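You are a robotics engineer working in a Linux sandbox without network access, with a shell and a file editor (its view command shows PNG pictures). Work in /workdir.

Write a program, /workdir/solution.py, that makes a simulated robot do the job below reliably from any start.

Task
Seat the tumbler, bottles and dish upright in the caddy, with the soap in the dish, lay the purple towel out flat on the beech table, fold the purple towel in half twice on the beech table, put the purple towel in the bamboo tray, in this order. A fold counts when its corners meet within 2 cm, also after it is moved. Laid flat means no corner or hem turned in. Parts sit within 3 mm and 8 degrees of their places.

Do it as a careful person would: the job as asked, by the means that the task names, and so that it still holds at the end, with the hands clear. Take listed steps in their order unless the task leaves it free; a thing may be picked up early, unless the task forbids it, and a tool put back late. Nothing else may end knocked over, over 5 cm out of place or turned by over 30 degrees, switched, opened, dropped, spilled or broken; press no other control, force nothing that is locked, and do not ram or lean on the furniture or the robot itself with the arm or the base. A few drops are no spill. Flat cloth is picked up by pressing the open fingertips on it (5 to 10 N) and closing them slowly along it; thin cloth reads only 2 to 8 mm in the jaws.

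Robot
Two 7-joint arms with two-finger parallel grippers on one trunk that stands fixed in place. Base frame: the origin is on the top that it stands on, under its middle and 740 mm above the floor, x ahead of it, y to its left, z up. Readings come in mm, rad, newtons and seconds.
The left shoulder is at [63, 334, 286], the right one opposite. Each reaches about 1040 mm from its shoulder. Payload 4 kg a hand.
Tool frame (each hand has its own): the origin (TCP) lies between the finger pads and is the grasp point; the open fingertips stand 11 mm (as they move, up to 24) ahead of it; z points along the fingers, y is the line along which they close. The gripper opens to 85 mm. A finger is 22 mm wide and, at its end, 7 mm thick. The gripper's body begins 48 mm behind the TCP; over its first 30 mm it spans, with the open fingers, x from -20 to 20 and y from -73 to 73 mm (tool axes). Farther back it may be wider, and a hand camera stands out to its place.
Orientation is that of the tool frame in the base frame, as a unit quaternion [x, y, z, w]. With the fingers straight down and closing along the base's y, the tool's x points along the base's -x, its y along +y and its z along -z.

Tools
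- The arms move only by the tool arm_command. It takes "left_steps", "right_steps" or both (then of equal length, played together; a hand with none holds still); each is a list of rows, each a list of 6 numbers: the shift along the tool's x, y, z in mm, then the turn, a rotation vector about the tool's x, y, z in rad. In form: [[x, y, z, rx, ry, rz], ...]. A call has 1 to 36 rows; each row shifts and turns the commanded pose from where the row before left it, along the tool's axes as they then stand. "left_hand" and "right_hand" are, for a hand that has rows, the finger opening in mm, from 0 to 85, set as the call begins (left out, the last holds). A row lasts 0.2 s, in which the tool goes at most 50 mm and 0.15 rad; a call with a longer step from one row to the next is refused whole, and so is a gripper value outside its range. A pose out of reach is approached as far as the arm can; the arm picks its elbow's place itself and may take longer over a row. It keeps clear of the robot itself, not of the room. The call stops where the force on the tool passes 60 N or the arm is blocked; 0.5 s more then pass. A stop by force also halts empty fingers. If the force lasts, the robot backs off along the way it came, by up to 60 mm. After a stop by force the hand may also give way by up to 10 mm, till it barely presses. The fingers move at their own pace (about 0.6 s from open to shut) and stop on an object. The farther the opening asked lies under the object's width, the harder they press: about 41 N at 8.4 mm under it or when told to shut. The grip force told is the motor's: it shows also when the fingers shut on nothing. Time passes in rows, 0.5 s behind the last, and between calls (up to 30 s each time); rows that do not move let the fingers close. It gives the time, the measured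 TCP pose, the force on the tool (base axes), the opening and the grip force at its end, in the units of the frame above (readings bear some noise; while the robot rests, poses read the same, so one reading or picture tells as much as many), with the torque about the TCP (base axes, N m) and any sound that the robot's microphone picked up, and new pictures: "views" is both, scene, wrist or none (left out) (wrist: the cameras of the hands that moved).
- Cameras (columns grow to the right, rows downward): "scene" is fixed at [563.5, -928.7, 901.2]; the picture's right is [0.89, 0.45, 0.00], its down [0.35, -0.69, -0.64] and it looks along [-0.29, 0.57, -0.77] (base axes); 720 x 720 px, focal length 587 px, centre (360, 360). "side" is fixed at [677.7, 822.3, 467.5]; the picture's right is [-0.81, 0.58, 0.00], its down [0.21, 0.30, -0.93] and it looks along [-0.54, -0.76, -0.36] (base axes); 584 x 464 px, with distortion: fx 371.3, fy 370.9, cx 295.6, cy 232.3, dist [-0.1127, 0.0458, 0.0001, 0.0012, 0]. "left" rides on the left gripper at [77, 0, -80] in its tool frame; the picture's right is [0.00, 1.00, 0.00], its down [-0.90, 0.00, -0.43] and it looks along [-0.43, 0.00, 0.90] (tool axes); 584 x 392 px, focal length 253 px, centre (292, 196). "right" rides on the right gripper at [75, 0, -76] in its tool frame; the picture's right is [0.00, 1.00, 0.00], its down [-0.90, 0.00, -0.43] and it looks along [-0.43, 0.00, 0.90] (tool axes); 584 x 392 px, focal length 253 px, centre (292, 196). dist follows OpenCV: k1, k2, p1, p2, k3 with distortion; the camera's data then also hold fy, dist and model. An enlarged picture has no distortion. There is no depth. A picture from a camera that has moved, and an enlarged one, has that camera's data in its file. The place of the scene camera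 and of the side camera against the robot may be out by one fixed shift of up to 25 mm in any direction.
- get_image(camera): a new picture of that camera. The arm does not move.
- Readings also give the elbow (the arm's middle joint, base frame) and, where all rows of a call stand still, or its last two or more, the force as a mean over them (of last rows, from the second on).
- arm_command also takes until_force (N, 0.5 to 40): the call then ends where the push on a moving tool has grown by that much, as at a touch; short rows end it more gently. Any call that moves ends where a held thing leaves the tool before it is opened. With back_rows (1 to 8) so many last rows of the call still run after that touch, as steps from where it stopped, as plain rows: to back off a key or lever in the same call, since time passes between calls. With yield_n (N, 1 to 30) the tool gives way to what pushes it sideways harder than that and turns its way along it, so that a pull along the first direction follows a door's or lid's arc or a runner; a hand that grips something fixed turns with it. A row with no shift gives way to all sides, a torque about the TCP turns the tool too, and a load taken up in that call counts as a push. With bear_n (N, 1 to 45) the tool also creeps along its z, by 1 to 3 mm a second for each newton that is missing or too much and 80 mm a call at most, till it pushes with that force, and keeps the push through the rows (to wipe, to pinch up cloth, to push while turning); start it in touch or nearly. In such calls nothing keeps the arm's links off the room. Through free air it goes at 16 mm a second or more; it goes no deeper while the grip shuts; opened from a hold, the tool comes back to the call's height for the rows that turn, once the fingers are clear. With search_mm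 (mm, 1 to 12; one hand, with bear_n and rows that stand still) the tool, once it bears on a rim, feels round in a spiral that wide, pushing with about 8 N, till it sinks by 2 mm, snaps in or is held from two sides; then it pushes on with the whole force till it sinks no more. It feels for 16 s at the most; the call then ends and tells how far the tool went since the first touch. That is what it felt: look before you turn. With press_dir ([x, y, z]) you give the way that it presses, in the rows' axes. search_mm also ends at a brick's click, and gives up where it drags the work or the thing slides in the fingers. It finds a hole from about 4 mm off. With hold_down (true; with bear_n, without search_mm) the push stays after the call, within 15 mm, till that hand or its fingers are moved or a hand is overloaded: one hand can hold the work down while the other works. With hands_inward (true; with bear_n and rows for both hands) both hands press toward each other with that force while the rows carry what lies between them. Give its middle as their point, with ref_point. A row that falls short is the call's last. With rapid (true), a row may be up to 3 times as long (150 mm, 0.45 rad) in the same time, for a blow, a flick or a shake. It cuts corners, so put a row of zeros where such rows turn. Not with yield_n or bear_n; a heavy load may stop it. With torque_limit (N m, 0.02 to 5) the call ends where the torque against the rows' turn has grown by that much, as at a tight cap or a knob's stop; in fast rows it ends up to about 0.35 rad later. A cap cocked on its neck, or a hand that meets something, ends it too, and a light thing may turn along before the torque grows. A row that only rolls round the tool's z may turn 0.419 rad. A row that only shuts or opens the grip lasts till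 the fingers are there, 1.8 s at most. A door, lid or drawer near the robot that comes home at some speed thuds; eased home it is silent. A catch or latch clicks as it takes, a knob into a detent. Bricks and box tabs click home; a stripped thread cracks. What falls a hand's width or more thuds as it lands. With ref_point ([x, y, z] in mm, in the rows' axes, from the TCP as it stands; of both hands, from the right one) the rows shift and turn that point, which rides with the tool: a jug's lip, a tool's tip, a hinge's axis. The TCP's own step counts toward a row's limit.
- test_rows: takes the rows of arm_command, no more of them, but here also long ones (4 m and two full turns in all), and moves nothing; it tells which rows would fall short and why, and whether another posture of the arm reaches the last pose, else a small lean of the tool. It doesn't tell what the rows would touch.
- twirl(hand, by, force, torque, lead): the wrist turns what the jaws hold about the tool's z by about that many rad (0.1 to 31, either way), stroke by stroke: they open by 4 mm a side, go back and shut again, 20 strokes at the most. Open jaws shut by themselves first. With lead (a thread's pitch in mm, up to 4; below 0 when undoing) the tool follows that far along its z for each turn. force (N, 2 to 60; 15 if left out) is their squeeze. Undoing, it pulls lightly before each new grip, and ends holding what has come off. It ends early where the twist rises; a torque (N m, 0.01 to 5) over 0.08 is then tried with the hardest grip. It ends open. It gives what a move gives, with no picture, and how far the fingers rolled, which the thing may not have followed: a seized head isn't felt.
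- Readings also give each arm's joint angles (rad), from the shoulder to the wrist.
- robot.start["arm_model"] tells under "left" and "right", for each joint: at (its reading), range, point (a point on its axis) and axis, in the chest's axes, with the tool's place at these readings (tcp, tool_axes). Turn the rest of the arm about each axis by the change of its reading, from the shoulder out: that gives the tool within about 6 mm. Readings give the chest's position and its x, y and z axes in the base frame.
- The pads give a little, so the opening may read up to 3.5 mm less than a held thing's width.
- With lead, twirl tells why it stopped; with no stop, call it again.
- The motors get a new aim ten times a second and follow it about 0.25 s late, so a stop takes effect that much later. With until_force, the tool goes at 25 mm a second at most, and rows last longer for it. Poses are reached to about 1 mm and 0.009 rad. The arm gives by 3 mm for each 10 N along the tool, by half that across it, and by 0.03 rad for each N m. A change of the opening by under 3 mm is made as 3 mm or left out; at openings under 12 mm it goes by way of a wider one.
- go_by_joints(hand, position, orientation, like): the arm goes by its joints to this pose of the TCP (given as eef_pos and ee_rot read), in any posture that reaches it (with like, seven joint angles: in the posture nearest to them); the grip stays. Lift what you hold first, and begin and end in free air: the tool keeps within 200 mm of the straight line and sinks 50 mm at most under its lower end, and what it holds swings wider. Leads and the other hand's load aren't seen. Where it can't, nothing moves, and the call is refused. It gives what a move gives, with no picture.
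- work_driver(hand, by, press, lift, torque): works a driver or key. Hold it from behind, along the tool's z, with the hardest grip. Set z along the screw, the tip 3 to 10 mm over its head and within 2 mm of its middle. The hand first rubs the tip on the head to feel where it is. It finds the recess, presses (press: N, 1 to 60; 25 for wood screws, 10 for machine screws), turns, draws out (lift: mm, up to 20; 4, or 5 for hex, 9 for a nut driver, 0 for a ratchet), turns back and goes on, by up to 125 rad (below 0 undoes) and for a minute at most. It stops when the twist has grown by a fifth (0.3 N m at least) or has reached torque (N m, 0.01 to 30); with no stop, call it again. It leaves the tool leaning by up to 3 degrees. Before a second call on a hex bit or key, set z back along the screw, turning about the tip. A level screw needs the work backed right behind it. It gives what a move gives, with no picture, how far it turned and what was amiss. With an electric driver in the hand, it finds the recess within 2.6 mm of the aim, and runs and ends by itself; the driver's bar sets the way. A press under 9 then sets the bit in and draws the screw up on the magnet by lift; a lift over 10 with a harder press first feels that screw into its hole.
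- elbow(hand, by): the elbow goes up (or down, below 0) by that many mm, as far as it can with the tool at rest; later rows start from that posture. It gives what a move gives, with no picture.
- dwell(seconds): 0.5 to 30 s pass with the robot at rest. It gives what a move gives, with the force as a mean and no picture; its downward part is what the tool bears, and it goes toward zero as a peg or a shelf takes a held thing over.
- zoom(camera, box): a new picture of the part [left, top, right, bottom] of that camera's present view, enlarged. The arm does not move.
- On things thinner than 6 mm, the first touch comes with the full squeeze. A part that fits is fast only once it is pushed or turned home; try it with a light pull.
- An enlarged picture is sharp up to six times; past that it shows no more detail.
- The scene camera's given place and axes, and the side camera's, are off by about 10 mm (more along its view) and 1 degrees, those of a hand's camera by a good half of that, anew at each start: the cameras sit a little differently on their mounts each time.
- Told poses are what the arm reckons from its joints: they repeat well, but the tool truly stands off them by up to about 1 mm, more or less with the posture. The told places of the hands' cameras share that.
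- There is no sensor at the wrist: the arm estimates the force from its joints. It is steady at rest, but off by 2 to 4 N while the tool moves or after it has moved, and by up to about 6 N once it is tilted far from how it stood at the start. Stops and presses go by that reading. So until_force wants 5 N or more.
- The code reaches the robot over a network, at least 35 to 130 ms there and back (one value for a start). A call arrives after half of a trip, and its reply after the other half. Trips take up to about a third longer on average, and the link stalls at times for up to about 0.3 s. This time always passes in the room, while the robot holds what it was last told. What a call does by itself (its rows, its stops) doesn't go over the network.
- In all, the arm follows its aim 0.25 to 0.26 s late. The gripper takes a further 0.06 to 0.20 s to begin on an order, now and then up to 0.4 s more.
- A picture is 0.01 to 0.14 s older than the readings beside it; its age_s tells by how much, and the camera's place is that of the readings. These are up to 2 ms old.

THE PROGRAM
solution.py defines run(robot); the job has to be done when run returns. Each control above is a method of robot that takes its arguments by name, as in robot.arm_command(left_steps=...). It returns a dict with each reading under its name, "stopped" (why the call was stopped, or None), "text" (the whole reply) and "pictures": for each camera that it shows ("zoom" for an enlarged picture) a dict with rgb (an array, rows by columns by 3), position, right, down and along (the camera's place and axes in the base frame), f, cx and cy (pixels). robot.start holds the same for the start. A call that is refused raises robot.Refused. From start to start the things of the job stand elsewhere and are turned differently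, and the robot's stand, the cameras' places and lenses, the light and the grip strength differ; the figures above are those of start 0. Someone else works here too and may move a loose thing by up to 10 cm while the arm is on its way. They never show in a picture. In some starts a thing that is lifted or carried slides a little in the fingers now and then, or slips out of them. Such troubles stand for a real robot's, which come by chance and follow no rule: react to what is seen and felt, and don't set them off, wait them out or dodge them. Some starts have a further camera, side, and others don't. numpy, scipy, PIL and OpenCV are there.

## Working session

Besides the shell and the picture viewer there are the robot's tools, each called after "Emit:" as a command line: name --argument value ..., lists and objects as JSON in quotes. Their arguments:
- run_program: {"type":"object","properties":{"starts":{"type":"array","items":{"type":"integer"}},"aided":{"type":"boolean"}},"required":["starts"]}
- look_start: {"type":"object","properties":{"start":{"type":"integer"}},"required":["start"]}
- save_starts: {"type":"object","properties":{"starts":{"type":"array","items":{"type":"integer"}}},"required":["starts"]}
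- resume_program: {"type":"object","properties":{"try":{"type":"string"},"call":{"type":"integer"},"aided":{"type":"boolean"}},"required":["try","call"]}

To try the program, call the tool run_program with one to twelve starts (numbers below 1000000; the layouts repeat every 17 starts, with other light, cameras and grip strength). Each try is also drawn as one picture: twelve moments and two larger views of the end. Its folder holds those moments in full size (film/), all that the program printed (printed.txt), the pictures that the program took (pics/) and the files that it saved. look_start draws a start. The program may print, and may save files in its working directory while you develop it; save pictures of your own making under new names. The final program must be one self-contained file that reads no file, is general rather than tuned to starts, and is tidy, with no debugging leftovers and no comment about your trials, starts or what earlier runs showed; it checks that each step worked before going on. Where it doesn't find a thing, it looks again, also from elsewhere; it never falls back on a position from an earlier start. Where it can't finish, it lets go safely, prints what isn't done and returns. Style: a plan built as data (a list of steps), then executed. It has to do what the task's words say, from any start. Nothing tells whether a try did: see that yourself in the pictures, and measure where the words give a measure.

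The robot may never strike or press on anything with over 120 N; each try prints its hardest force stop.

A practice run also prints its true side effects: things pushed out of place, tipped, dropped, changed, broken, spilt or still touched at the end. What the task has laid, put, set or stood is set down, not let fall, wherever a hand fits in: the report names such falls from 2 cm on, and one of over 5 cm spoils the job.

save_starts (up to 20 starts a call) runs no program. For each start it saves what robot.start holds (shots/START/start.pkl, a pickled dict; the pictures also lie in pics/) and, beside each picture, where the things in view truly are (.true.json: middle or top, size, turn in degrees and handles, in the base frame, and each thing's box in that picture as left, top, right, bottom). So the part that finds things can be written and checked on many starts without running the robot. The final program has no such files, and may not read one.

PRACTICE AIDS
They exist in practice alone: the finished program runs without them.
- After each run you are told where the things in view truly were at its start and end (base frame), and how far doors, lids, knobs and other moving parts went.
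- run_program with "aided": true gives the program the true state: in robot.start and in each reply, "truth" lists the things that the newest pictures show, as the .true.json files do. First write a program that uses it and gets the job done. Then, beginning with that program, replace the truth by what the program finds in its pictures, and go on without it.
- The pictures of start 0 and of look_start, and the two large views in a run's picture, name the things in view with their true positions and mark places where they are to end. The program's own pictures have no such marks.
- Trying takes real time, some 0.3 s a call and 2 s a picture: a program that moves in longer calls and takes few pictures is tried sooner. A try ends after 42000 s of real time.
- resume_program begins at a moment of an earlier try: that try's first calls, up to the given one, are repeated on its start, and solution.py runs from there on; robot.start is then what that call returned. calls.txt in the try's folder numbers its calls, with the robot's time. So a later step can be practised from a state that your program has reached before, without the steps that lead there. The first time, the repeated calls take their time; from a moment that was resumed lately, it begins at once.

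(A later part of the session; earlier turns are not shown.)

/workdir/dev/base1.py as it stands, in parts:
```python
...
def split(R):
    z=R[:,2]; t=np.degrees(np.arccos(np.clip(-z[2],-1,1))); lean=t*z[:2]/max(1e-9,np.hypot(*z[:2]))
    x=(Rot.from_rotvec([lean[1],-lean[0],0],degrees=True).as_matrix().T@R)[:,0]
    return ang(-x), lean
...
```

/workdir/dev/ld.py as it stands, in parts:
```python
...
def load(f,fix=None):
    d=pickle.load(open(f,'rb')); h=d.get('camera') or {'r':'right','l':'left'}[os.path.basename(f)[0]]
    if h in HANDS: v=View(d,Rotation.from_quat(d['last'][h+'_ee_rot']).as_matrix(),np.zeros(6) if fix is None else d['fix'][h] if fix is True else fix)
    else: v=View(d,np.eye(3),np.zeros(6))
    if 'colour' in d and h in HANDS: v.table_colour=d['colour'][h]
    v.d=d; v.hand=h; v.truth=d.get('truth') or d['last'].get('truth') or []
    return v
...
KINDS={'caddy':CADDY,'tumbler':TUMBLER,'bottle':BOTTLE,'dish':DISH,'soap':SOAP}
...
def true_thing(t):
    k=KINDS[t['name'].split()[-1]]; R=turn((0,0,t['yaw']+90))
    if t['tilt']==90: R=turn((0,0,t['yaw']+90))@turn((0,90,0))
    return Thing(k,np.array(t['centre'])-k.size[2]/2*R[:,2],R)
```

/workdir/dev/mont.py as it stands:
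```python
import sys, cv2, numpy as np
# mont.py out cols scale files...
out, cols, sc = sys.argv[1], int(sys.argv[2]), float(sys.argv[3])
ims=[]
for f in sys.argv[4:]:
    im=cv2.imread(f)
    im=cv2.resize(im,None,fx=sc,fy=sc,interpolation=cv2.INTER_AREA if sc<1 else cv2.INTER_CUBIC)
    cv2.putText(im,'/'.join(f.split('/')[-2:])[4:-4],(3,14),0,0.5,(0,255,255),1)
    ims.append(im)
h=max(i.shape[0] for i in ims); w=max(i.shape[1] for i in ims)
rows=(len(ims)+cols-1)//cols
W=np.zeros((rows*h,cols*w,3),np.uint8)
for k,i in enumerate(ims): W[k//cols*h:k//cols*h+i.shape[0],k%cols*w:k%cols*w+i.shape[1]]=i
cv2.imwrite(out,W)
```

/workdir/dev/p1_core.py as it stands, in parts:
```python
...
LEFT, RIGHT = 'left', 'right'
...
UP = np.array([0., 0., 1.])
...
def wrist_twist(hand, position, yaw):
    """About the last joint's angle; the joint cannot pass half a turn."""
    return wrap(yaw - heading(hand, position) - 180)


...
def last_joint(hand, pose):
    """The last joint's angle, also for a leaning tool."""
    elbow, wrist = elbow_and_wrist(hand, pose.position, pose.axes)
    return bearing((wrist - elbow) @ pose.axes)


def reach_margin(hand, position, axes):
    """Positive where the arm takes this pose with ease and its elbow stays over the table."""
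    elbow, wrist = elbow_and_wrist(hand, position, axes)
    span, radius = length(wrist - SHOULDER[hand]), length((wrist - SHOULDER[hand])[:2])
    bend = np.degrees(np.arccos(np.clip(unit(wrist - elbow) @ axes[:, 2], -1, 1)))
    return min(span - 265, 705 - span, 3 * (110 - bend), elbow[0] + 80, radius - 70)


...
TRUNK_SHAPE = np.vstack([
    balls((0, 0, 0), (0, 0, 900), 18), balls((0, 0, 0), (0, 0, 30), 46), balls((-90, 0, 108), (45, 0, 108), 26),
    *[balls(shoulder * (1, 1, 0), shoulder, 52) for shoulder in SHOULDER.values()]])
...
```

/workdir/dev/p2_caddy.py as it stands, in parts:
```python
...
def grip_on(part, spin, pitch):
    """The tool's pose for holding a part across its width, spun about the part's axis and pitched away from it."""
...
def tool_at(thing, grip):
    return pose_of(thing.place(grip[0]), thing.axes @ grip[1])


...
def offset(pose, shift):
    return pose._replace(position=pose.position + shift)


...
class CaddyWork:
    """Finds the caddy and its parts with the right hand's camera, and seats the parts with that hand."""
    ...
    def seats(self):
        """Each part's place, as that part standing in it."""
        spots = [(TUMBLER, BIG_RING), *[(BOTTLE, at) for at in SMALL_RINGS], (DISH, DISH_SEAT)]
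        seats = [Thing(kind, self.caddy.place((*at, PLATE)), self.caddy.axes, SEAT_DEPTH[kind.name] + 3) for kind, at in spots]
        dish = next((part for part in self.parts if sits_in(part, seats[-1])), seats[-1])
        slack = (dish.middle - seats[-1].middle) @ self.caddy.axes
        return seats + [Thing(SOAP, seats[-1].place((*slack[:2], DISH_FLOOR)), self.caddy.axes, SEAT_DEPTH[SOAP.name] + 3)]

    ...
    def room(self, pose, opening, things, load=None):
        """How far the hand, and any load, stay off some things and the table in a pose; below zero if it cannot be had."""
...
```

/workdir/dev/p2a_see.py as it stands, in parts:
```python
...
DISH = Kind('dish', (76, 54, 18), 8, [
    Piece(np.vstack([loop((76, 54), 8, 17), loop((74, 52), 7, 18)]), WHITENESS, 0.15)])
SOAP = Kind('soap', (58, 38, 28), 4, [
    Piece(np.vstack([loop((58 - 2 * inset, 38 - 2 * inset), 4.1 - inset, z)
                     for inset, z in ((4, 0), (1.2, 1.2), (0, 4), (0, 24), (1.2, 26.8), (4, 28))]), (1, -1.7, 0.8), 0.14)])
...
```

View /tmp/m.png

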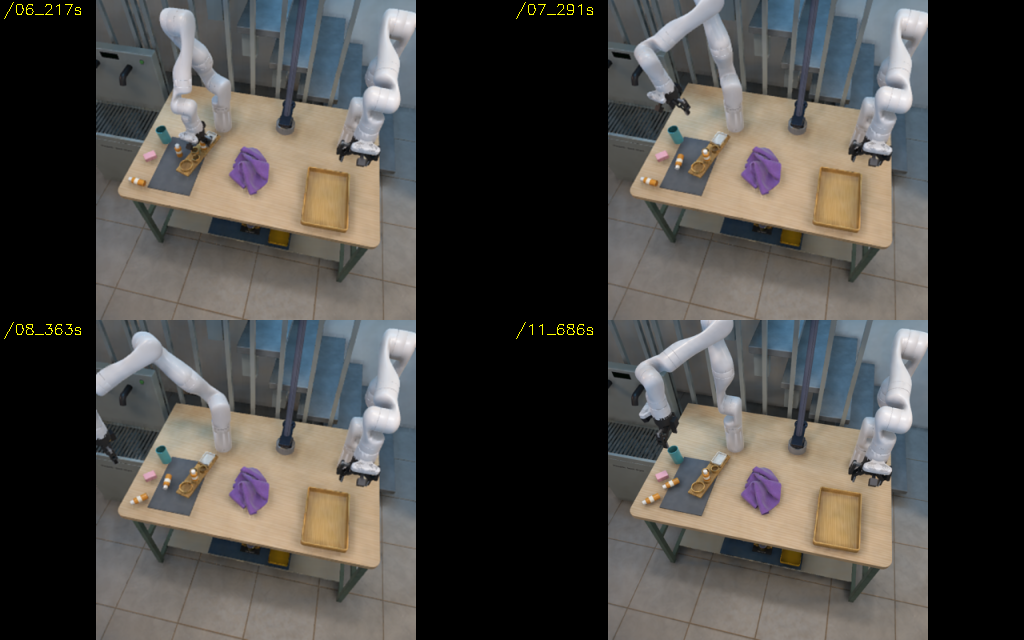

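```bash
cd /workdir; for s in 3 12; do grep -E "# caddy|# survey" runs/015_start$s/log.txt | cut -c1-75 | sed 's/ *# //' | paste -sd'|' ; echo; done; cat dev/ld.py; cat /tmp/t1.py; ls runs/015_start3/*in_seats*.png runs/015_start12/*in_seats*.png
```

```text
survey cadd[320,-378,22]t0.5/0 e(1.1,-0.6,-0.3)y0.3 0.94 tumb[243,-521|caddy cadd[320,-377,21]t0.4/0 e(0.6,-0.2,-1.0)y0.2 0.91|caddy cadd[319,-374,21]t1.6/4 e(0.7,-0.8,-1.2)y-0.6 0.82|caddy cadd[319,-373,21]t1.7/4 e(0.6,-0.2,-1.0)y-0.1 0.76|caddy cadd[319,-374,21]t3.3/4 e(0.9,-0.6,-0.6)y-0.1 0.89|caddy cadd[319,-374,22]t3.3/4 e(0.9,-0.6,-0.4)y-0.0 0.80|caddy cadd[319,-374,21]t4.1/4 e(0.4,-1.1,-0.8)y-0.1 0.79|survey cadd[319,-374,22]t3.9/4 e(0.3,-1.4,-0.3)y-0.1 0.75 tumb[219,-33|caddy cadd[319,-374,22]t3.8/4 e(-0.1,-0.8,-0.5)y-0.1 0.69|caddy cadd[319,-374,21]t3.8/4 e(0.1,-1.0,-1.3)y0.1 0.76|caddy cadd[319,-375,21]t3.8/4 e(0.2,-1.6,-1.3)y-0.1 0.80|caddy cadd[320,-376,20]t3.0/0 e(0.2,-2.4,-2.2)y0.6 0.73|caddy cadd[319,-374,20]t3.0/0 e(-0.9,-0.3,-2.3)y0.4 0.66|caddy cadd[319,-374,20]t3.3/4 e(-0.6,-0.5,-2.4)y-0.2 0.59|caddy cadd[320,-374,20]t3.3/4 e(0.0,0.4,-2.5)y0.5 0.81|caddy cadd[320,-374,21]t3.3/4 e(0.3,0.0,-1.5)y0.1 0.78|caddy cadd[320,-375,21]t3.3/4 e(-0.1,-1.2,-1.4)y-0.2 0.70|caddy cadd[320,-377,20]t2.6/0 e(0.1,-2.2,-2.0)y0.9 0.71|caddy cadd[319,-375,20]t2.6/0 e(-0.1,-0.1,-2.0)y0.1 0.64|caddy cadd[318,-377,20]t2.3/0 e(0.3,-1.8,-1.7)y0.0 0.69|caddy cadd[318,-377,20]t2.3/0 e(0.4,-0.8,-1.7)y1.0 0.65|caddy cadd[318,-378,20]t2.5/0 e(0.2,-1.5,-1.7)y0.2 0.70|caddy cadd[319,-376,20]t2.5/0 e(0.6,-0.4,-1.6)y0.1 0.73|caddy cadd[318,-377,20]t2.2/0 e(0.3,-1.1,-2.1)y-0.0 0.73|caddy cadd[318,-377,20]t2.2/0 e(0.2,-1.1,-2.0)y-0.0 0.75|caddy cadd[318,-377,20]t2.0/0 e(0.2,-1.1,-1.8)y0.1 0.64|survey cadd[319,-379,20]t1.9/0 e(0.6,-2.6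,-1.5)y0.3 0.33 tumb[219,-340

survey cadd[350,-379,20]t0.3/0 e(0.5,0.9,-2.3)y0.2 0.94 tumb[198,-555,|survey cadd[350,-379,20]t0.3/0 e(0.5,0.9,-2.3)y0.2 0.94 tumb[198,-555,|caddy cadd[350,-379,21]t0.1/0 e(0.4,0.7,-1.2)y0.1 0.93|caddy cadd[351,-380,21]t0.4/0 e(0.6,0.5,-0.6)y0.3 0.93|caddy cadd[351,-379,21]t0.4/0 e(0.8,1.3,-0.8)y0.2 0.92|caddy cadd[351,-380,21]t0.8/0 e(1.4,0.4,-1.2)y0.3 0.91|caddy cadd[351,-379,21]t0.7/0 e(0.9,0.8,-1.2)y0.3 0.84|caddy cadd[351,-380,20]t0.5/0 e(1.2,0.4,-1.7)y0.2 0.82|caddy cadd[352,-380,20]t0.5/0 e(1.7,0.3,-1.7)y0.3 0.87|caddy cadd[354,-379,21]t0.2/0 e(1.3,0.8,-1.0)y0.2 0.75|caddy cadd[354,-380,21]t0.2/0 e(0.8,0.2,-1.2)y-0.2 0.85|caddy cadd[354,-380,21]t0.8/0 e(0.9,0.4,-1.3)y0.4 0.91|caddy cadd[354,-379,21]t0.8/0 e(1.0,0.9,-1.4)y0.5 0.86|caddy cadd[354,-379,20]t0.3/0 e(0.5,0.3,-1.7)y0.2 0.87|survey cadd[354,-379,21]t0.7/0 e(0.5,0.3,-1.2)y-0.5 0.55 tumb[250,-372|caddy cadd[354,-378,21]t0.6/0 e(0.5,0.9,-1.1)y0.3 0.54|caddy cadd[354,-379,20]t0.3/0 e(0.4,-0.1,-2.2)y0.3 0.70|caddy cadd[355,-381,20]t0.3/0 e(1.4,-1.7,-2.2)y-0.3 0.63|caddy cadd[354,-379,20]t0.1/0 e(0.3,-0.2,-1.7)y0.3 0.69

# loads the library parts and saved pictures for offline work
import pickle,glob,sys,os,numpy as np,cv2
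exec(''.join(open('/workdir/dev/'+f).read() for f in ('p1_core.py','p2a_see.py','p2_caddy.py','p3_towel.py') if os.path.exists('/workdir/dev/'+f)))
np.set_printoptions(precision=1,suppress=True,linewidth=200)
def load(f,fix=None):
    d=pickle.load(open(f,'rb')); h=d.get('camera') or {'r':'right','l':'left'}[os.path.basename(f)[0]]
    if h in HANDS: v=View(d,Rotation.from_quat(d['last'][h+'_ee_rot']).as_matrix(),np.zeros(6) if fix is None else d['fix'][h] if fix is True else fix)
    else: v=View(d,np.eye(3),np.zeros(6))
    if 'colour' in d and h in HANDS: v.table_colour=d['colour'][h]
    v.d=d; v.hand=h; v.truth=d.get('truth') or d['last'].get('truth') or []
    return v
def towel(v): return next((np.array(t['own_corners']) for t in v.truth if 'own_corners' in t),None)

KINDS={'caddy':CADDY,'tumbler':TUMBLER,'bottle':BOTTLE,'dish':DISH,'soap':SOAP}
def err(p,truth):
    T=[t for t in truth if t['name'].split()[-1]==p.kind.name]
    if not T: return 'no truth'
    t=min(T,key=lambda t:length(t['centre']-p.middle)); e=p.middle-t['centre']
    s=f"{p.kind.name[:4]} e({e[0]:.1f},{e[1]:.1f},{e[2]:.1f}) tilt {p.tilt:.1f}/{t['tilt']}"
    if p.kind.size[0]!=p.kind.size[1]: s+=f" yaw {wrap(2*(bearing(p.axes[:,1])-t['yaw']))/2:.1f}"
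    return s
def draw(v,things):
    im=v.rgb.copy()
    for p in things:
        for pc in p.kind.pieces:
            pts,n,found,ok=find_edges(v,p,pc,2)
            for q,o in zip(v.pixel(p.place(pts)),ok): cv2.circle(im,tuple(np.int32(q*16)),12,(0,255,0) if o else (255,0,0),-1,16,4)
    return im
def true_thing(t):
    k=KINDS[t['name'].split()[-1]]; R=turn((0,0,t['yaw']+90))
    if t['tilt']==90: R=turn((0,0,t['yaw']+90))@turn((0,90,0))
    return Thing(k,np.array(t['centre'])-k.size[2]/2*R[:,2],R)
exec(open('/workdir/dev/ld.py').read())
import time,json
class A: obstacles=TRUNK_SHAPE
class V:
    def tinted(s,t): return np.zeros((5,5))
    def pixel(s,p): return p[...,:2]*0
for k in range(17):
    T=[t for t in json.load(open(glob.glob(f'/workdir/shots/{k}/pics/*scene.true.json')[0]))['things'] if t['name'].split()[-1] in KINDS]
    th=[true_thing(t) for t in T]; w=CaddyWork(A()); w.caddy=th[0]; w.parts=th[1:]; w.views=[V()]; w.outermost=min(p.middle[1] for p in w.parts)
    for i,p in enumerate(w.parts):
        if p.tilt>50:   # cap direction: either
            if len(sys.argv)>1: R=turn((0,0,180))@p.axes; w.parts[i]=Thing(p.kind,p.middle-41*R[:,2],R)
    out=[]; t0=time.time()
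    def d(tr): return f"{tr.part.kind.name[:3]}{'L'*int(tr.part.tilt>50)}{'L'*int(tr.seat.tilt>50)} c{tr.cost:.0f} l{length(tr.pick.lean):.0f}/{length(tr.place.lean):.0f}"
    while w.loose() and len(out)<20:
        first=[p for p in w.loose() if w.free_seats(p)][0]
        for p in sorted(w.loose(),key=lambda p:length(p.middle-first.middle)):
            tr,fin=w.next_move(p,first)
            if tr: break
            out.append('skip')
        if not tr: out.append('NONE'); break
        out.append('*'*(fin==w.set_down)+d(tr)); w.parts=[q for q in w.parts if q is not p]+[tr.seat]
    print(k,'|'.join(out),round(time.time()-t0,1))
runs/015_start12/180_in_seats_look_at.png
runs/015_start12/182_in_seats_look_at.png
runs/015_start3/124_in_seats_look_at.png
runs/015_start3/126_in_seats_look_at.png
runs/015_start3/309_in_seats_look_at.png
runs/015_start3/312_in_seats_look_at.png
```

```bash
cd /workdir; python3 dev/mont.py /tmp/m.png 3 0.8 runs/015_start12/*in_seats*.png runs/015_start3/*in_seats*.png; grep "# seats" runs/015_start12/log.txt runs/015_start3/log.txt | cut -c1-420
```

```text
runs/015_start12/log.txt:   # seats tumb[249,-371,60]t0.7/0 e(0.3,1.1,-1.8) 0.00 bott[378,-396,59]t0.3/0 e(0.2,0.9,-0.5) 0.70 bott[345,-362,58]t0.7/0 e(-32.9,34.6,-1.1) 0.00 bott[307,-392,59]t0.3/0 e(-0.2,0.6,-0.4) 0.59 dish[449,-386,26]t1.5/0 e(-0.0,0.5,-0.8)y0.2 0.86 soap[449,-386,36]t0.7/0 e(-37.4,103.7,16.4)y-7.5 0.00
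runs/015_start3/log.txt:   # seats tumb[219,-333,60]t5.2/4 e(-1.8,-1.6,1.3) 0.80 bott[337,-395,61]t4.8/4 e(-0.4,-0.4,0.2) 0.65 bott[315,-353,58]t4.1/4 e(-0.3,-0.9,0.1) 0.66 bott[270,-369,58]t3.9/4 e(-44.7,-17.3,0.4) 0.00 dish[407,-409,29]t3.9/0 e(-6.4,164.7,14.0)y-80.1 0.00 soap[407,-409,39]t3.9/6 e(-122.4,188.3,24.0)y-34.1 0.00
runs/015_start3/log.txt:   # seats tumb[219,-340,63]t2.2/0 e(-1.2,-2.2,0.8) 0.84 bott[336,-402,59]t1.1/0 e(-0.1,-0.6,0.1) 0.67 bott[314,-357,59]t1.3/0 e(-1.1,-0.4,0.4) 0.62 bott[269,-375,59]t1.8/0 e(-1.0,-1.0,-0.2) 0.57 dish[406,-409,27]t2.6/0 e(0.0,-0.3,-0.4)y-0.4 0.77 soap[408,-407,37]t1.9/0 e(-0.4,-0.9,0.2)y0.4 1.00
```

View /tmp/m.png

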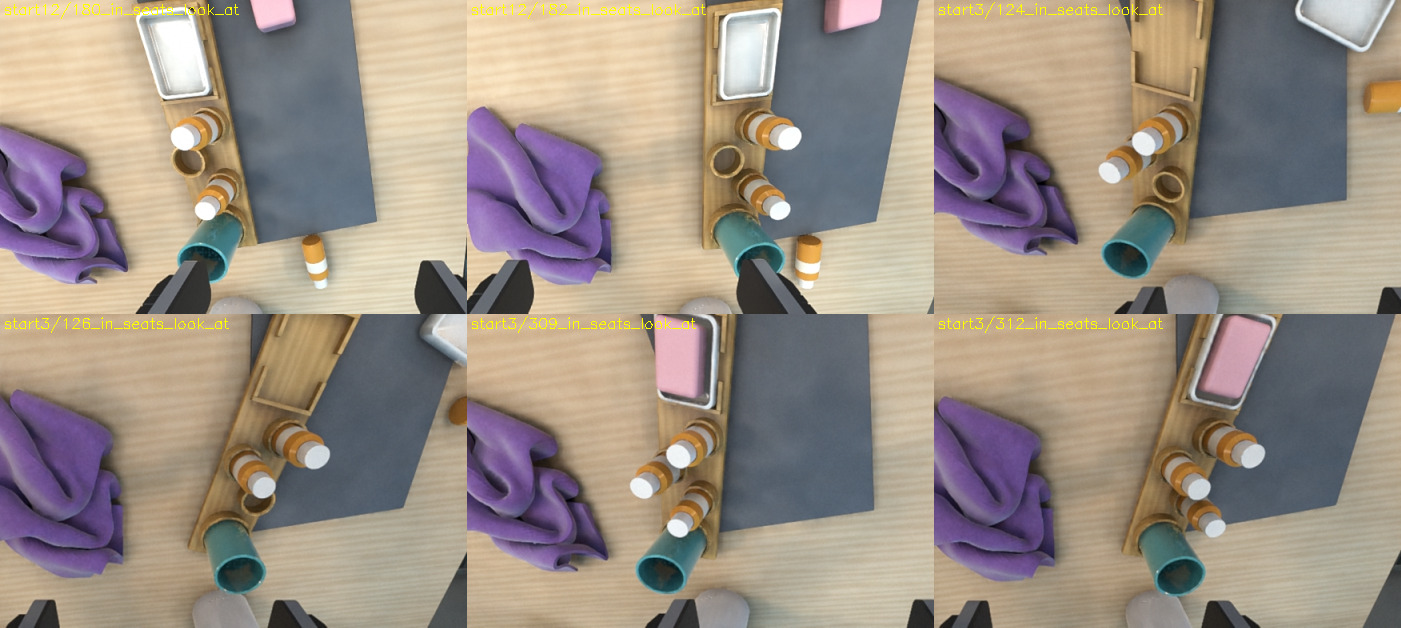

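```bash
cd /workdir; grep "# survey" runs/015_start1/log.txt | tail -1 | cut -c1-420; cat > /tmp/t6.py <<'E'
exec(open('/workdir/dev/ld.py').read())
class A: obstacles=TRUNK_SHAPE
f=sorted(glob.glob('runs/015_start1/*wide*.pkl'))[-2]; v=load(f,True)
T=[t for t in v.truth if t['name'].split()[-1] in KINDS]
for t in T: print(t['name'],t['centre'],t['yaw'],t['tilt'])
th=[true_thing(t) for t in T]; w=CaddyWork(A()); w.caddy=th[0]; w.parts=th[1:]
soap=[p for p in w.parts if p.kind is SOAP][0]; seat=w.seats()[-1]; others=[p for p in w.parts if p is not soap]
for pitch in (12,22,26,30,34,38,45,-22,-30,-38):
  for spin in (0,180):
    pose=tool_at(seat,grip_on(soap,spin,pitch))
    if pose.lean[0]>0: continue
    print(pitch,spin,pose.position,round(pose.yaw),[ (round(reach_margin(RIGHT,pose.position+r*UP,pose.axes)), round(w.room(offset(pose,r*UP),54,[]),1), round(w.room(offset(pose,r*UP),54,[p for p in others if p.kind is not DISH]),1)) for r in (0,25,60)], round(last_joint(RIGHT,pose)), round(wrist_twist(RIGHT,pose.position,pose.yaw)))
E
python3 /tmp/t6.py
```

```text
   # survey cadd[276,-402,21]t0.2/0 e(-0.6,-0.1,-1.2)y-0.3 0.82 tumb[224,-599,48]t7.8/8 e(-1.0,-0.2,0.6) bott[325,-398,59]t0.2/0 e(-0.9,-0.8,-0.3) bott[383,-567,22]t87.6/90 e(-0.8,-0.1,0.8) bott[485,-626,14]t87.7/90 e(-0.7,0.0,-1.4) dish[184,-381,27]t0.8/0 e(-0.7,-0.8,-0.2)y-0.4 soap[345,-631,15]t0.5/0 e(-1.2,-0.2,1.1)y0.3
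bamboo caddy [277.0, -402.0, 22.0] -103.0 0
teal tumbler [225.0, -599.0, 47.0] 7.0 8
travel bottle [384.0, -567.0, 21.0] -135.0 90
travel bottle [326.0, -397.0, 59.0] 110.0 0
travel bottle [486.0, -626.0, 15.0] 45.0 90
china soap dish [185.0, -380.0, 27.0] 78.0 0
pink guest soap [346.0, -631.0, 14.0] 43.0 0
12 0 [ 189.6 -381.1   61.4] -13 [(-47, -1.0, -1.0), (-37, -1.0, -1.0), (-19, -1.0, -1.0)] -178 -171
22 0 [ 193.3 -381.9   62.1] -13 [(1, -1.0, -1.0), (8, -1.0, -1.0), (21, -1.0, -1.0)] -178 -172
26 0 [ 194.7 -382.2   62.2] -13 [(20, -1.0, -1.0), (25, -1.0, -1.0), (37, -1.0, -1.0)] -179 -172
30 0 [ 196.  -382.5   62.1] -13 [(38, -1.0, -1.0), (43, -1.0, -1.0), (52, -1.0, -1.0)] -179 -172
34 0 [ 197.3 -382.8   61.9] -13 [(56, -1.0, -1.0), (60, -1.0, -1.0), (68, -1.0, -1.0)] -179 -172
38 0 [ 198.6 -383.1   61.6] -13 [(74, -1.0, -1.0), (76, -1.0, -1.0), (82, -1.0, -1.0)] -179 -172
45 0 [ 200.6 -383.6   60.8] -13 [(104, -1.0, -1.0), (104, -1.0, -1.0), (107, -1.0, -1.0)] -179 -172
-22 180 [ 193.3 -381.9   62.1] 167 [(1, np.float64(57.1), np.float64(1.1)), (8, np.float64(56.5), np.float64(22.4)), (21, np.float64(57.8), np.float64(56.2))] 2 8
-30 180 [ 196.  -382.5   62.1] 167 [(38, np.float64(69.3), np.float64(-11.5)), (43, np.float64(71.3), np.float64(5.5)), (52, np.float64(71.1), np.float64(39.8))] 1 8
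-38 180 [ 198.6 -383.1   61.6] 167 [(74, np.float64(52.7), np.float64(-15.8)), (76, np.float64(72.5), np.float64(-11.6)), (82, np.float64(72.5), np.float64(22.8))] 1 8
```

```bash
cd /workdir; grep -n "set_down" runs/015_start1/log.txt | cut -c1-200 | head -40; grep -h "STOP" runs/015_start*/log.txt | sed 's/.*STOP//' | cut -c1-70 | sed 's/row [0-9]*/row N/' | sort | uniq -c
```

```text
151:106_seat_next_set_down t202 R[350, -638, 64]w37.9F2   
152:107_seat_next_set_down t205 R[351, -637, 39]w37.9F4  STOP stopped in row 15 (right hand): the force on the tool changed by as much as was asked; the 
153:108_set_down_let_go t206 R[351, -637, 39]w54.0F3   
154:109_set_down_let_go t207 R[351, -637, 98]w54.0F3   
202:141_seat_next_set_down t268 R[332, -484, 127]w22.8F3  STOP stopped in row 5 (right hand): the held thing left the tool; the commanded pose is now the 
263:189_seat_next_set_down t349 R[487, -638, 28]w29.5F1   
264:190_seat_next_set_down t351 R[488, -639, 26]w29.5F2  STOP stopped in row 4 (right hand): the force on the tool changed by as much as was asked; the  
265:191_set_down_let_go t352 R[488, -639, 26]w46.4F1   
266:192_set_down_let_go t353 R[487, -639, 87]w46.4F2   
318:230_seat_next_set_down t410 R[396, -568, 51]w29.5F1   
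319:231_seat_next_set_down t413 R[398, -569, 33]w29.5F1  STOP stopped in row 13 (right hand): the force on the tool changed by as much as was asked; the 
320:232_set_down_let_go t414 R[398, -569, 33]w46.0F1   
321:233_set_down_let_go t415 R[398, -569, 93]w46.0F1   
340:246_seat_next_set_down t432 R[397, -568, 52]w29.2F1   
341:247_seat_next_set_down t436 R[397, -569, 32]w29.2F2  STOP stopped in row 13 (right hand): the force on the tool changed by as much as was asked; the 
342:248_set_down_let_go t436 R[397, -569, 32]w46.0F1   
343:249_set_down_let_go t438 R[397, -568, 92]w46.0F2   
362:262_seat_next_set_down t457 R[398, -568, 52]w29.2F3   
363:263_seat_next_set_down t460 R[397, -570, 32]w29.2F1  STOP stopped in row 14 (right hand): the force on the tool changed by as much as was asked; the 
364:264_set_down_let_go t461 R[397, -570, 32]w46.0F1   
365:265_set_down_let_go t463 R[396, -569, 92]w46.0F2   
384:278_seat_next_set_down t482 R[397, -569, 50]w29.5F1   
385:279_seat_next_set_down t485 R[397, -569, 32]w29.5F1  STOP stopped in row 13 (right hand): the force on the tool changed by as much as was asked; the 
386:280_set_down_let_go t486 R[397, -569, 32]w46.4F1   
387:281_set_down_let_go t487 R[397, -569, 92]w46.4F1   
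406:294_seat_next_set_down t505 R[397, -568, 52]w30.0F3   
407:295_seat_next_set_down t508 R[397, -569, 33]w30.0F1  STOP stopped in row 13 (right hand): the force on the tool changed by as much as was asked; the 
408:296_set_down_let_go t509 R[397, -569, 33]w46.4F1   
409:297_set_down_let_go t510 R[397, -569, 93]w46.4F3   
444:323_seat_next_set_down t554 R[396, -569, 50]w29.2F3   
445:324_seat_next_set_down t558 R[397, -569, 31]w29.2F2  STOP stopped in row 13 (right hand): the force on the tool changed by as much as was asked; the 
446:325_set_down_let_go t559 R[397, -569, 31]w46.0F2   
447:326_set_down_let_go t560 R[397, -569, 92]w46.0F3   
466:339_seat_next_set_down t578 R[397, -568, 51]w29.5F3   
467:340_seat_next_set_down t581 R[397, -569, 32]w29.5F3  STOP stopped in row 12 (right hand): the force on the tool changed by as much as was asked; the 
468:341_set_down_let_go t582 R[397, -569, 32]w46.4F1   
469:342_set_down_let_go t583 R[397, -569, 93]w46.4F1   
488:355_seat_next_set_down t602 R[396, -569, 50]w30.0F1   
489:356_seat_next_set_down t605 R[398, -569, 33]w29.5F2  STOP stopped in row 12 (right hand): the force on the tool changed by as much as was asked; the 
490:357_set_down_let_go t606 R[398, -569, 33]w46.4F2   
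      9  stopped in row N (right hand): it sank and bears again, or is held fr
     22  stopped in row N (right hand): the force on the tool changed by as m
     17  stopped in row N (right hand): the force on the tool changed by as mu
      2  stopped in row N (right hand): the held thing left the tool; the comm
```

```bash
cd /workdir; sed -n 254,267p runs/015_start1/log.txt | cut -c1-200
```

```text
184_seat_next_look_at PIC right
   # part bott[497,-631,15]t89.9/90 e(-0.6,-0.5,-0.3) 0.63
   # plan bottle c13 to [ 480. -632.   15.] t90 lean 1/0 yaw 84/135 h62
185_pick_go t341 R[496, -641, 82]w45.6F1   
186_pick_hand_view PIC right
   # above bott[498,-631,14]t90.4/90 e(-0.5,-0.2,-1.0) 0.68
187_seat_next_pick t344 R[496, -642, 26]w45.6F1   
188_seat_next_pick t345 R[496, -642, 26]w29.5F1   
   # grip 29.50 23.70
189_seat_next_set_down t349 R[487, -638, 28]w29.5F1   
190_seat_next_set_down t351 R[488, -639, 26]w29.5F2  STOP stopped in row 4 (right hand): the force on the tool changed by as much as was asked; the  
191_set_down_let_go t352 R[488, -639, 26]w46.4F1   
192_set_down_let_go t353 R[487, -639, 87]w46.4F2   
193_look_at_go t355 R[435, -545, 214]w85.2F1   
```

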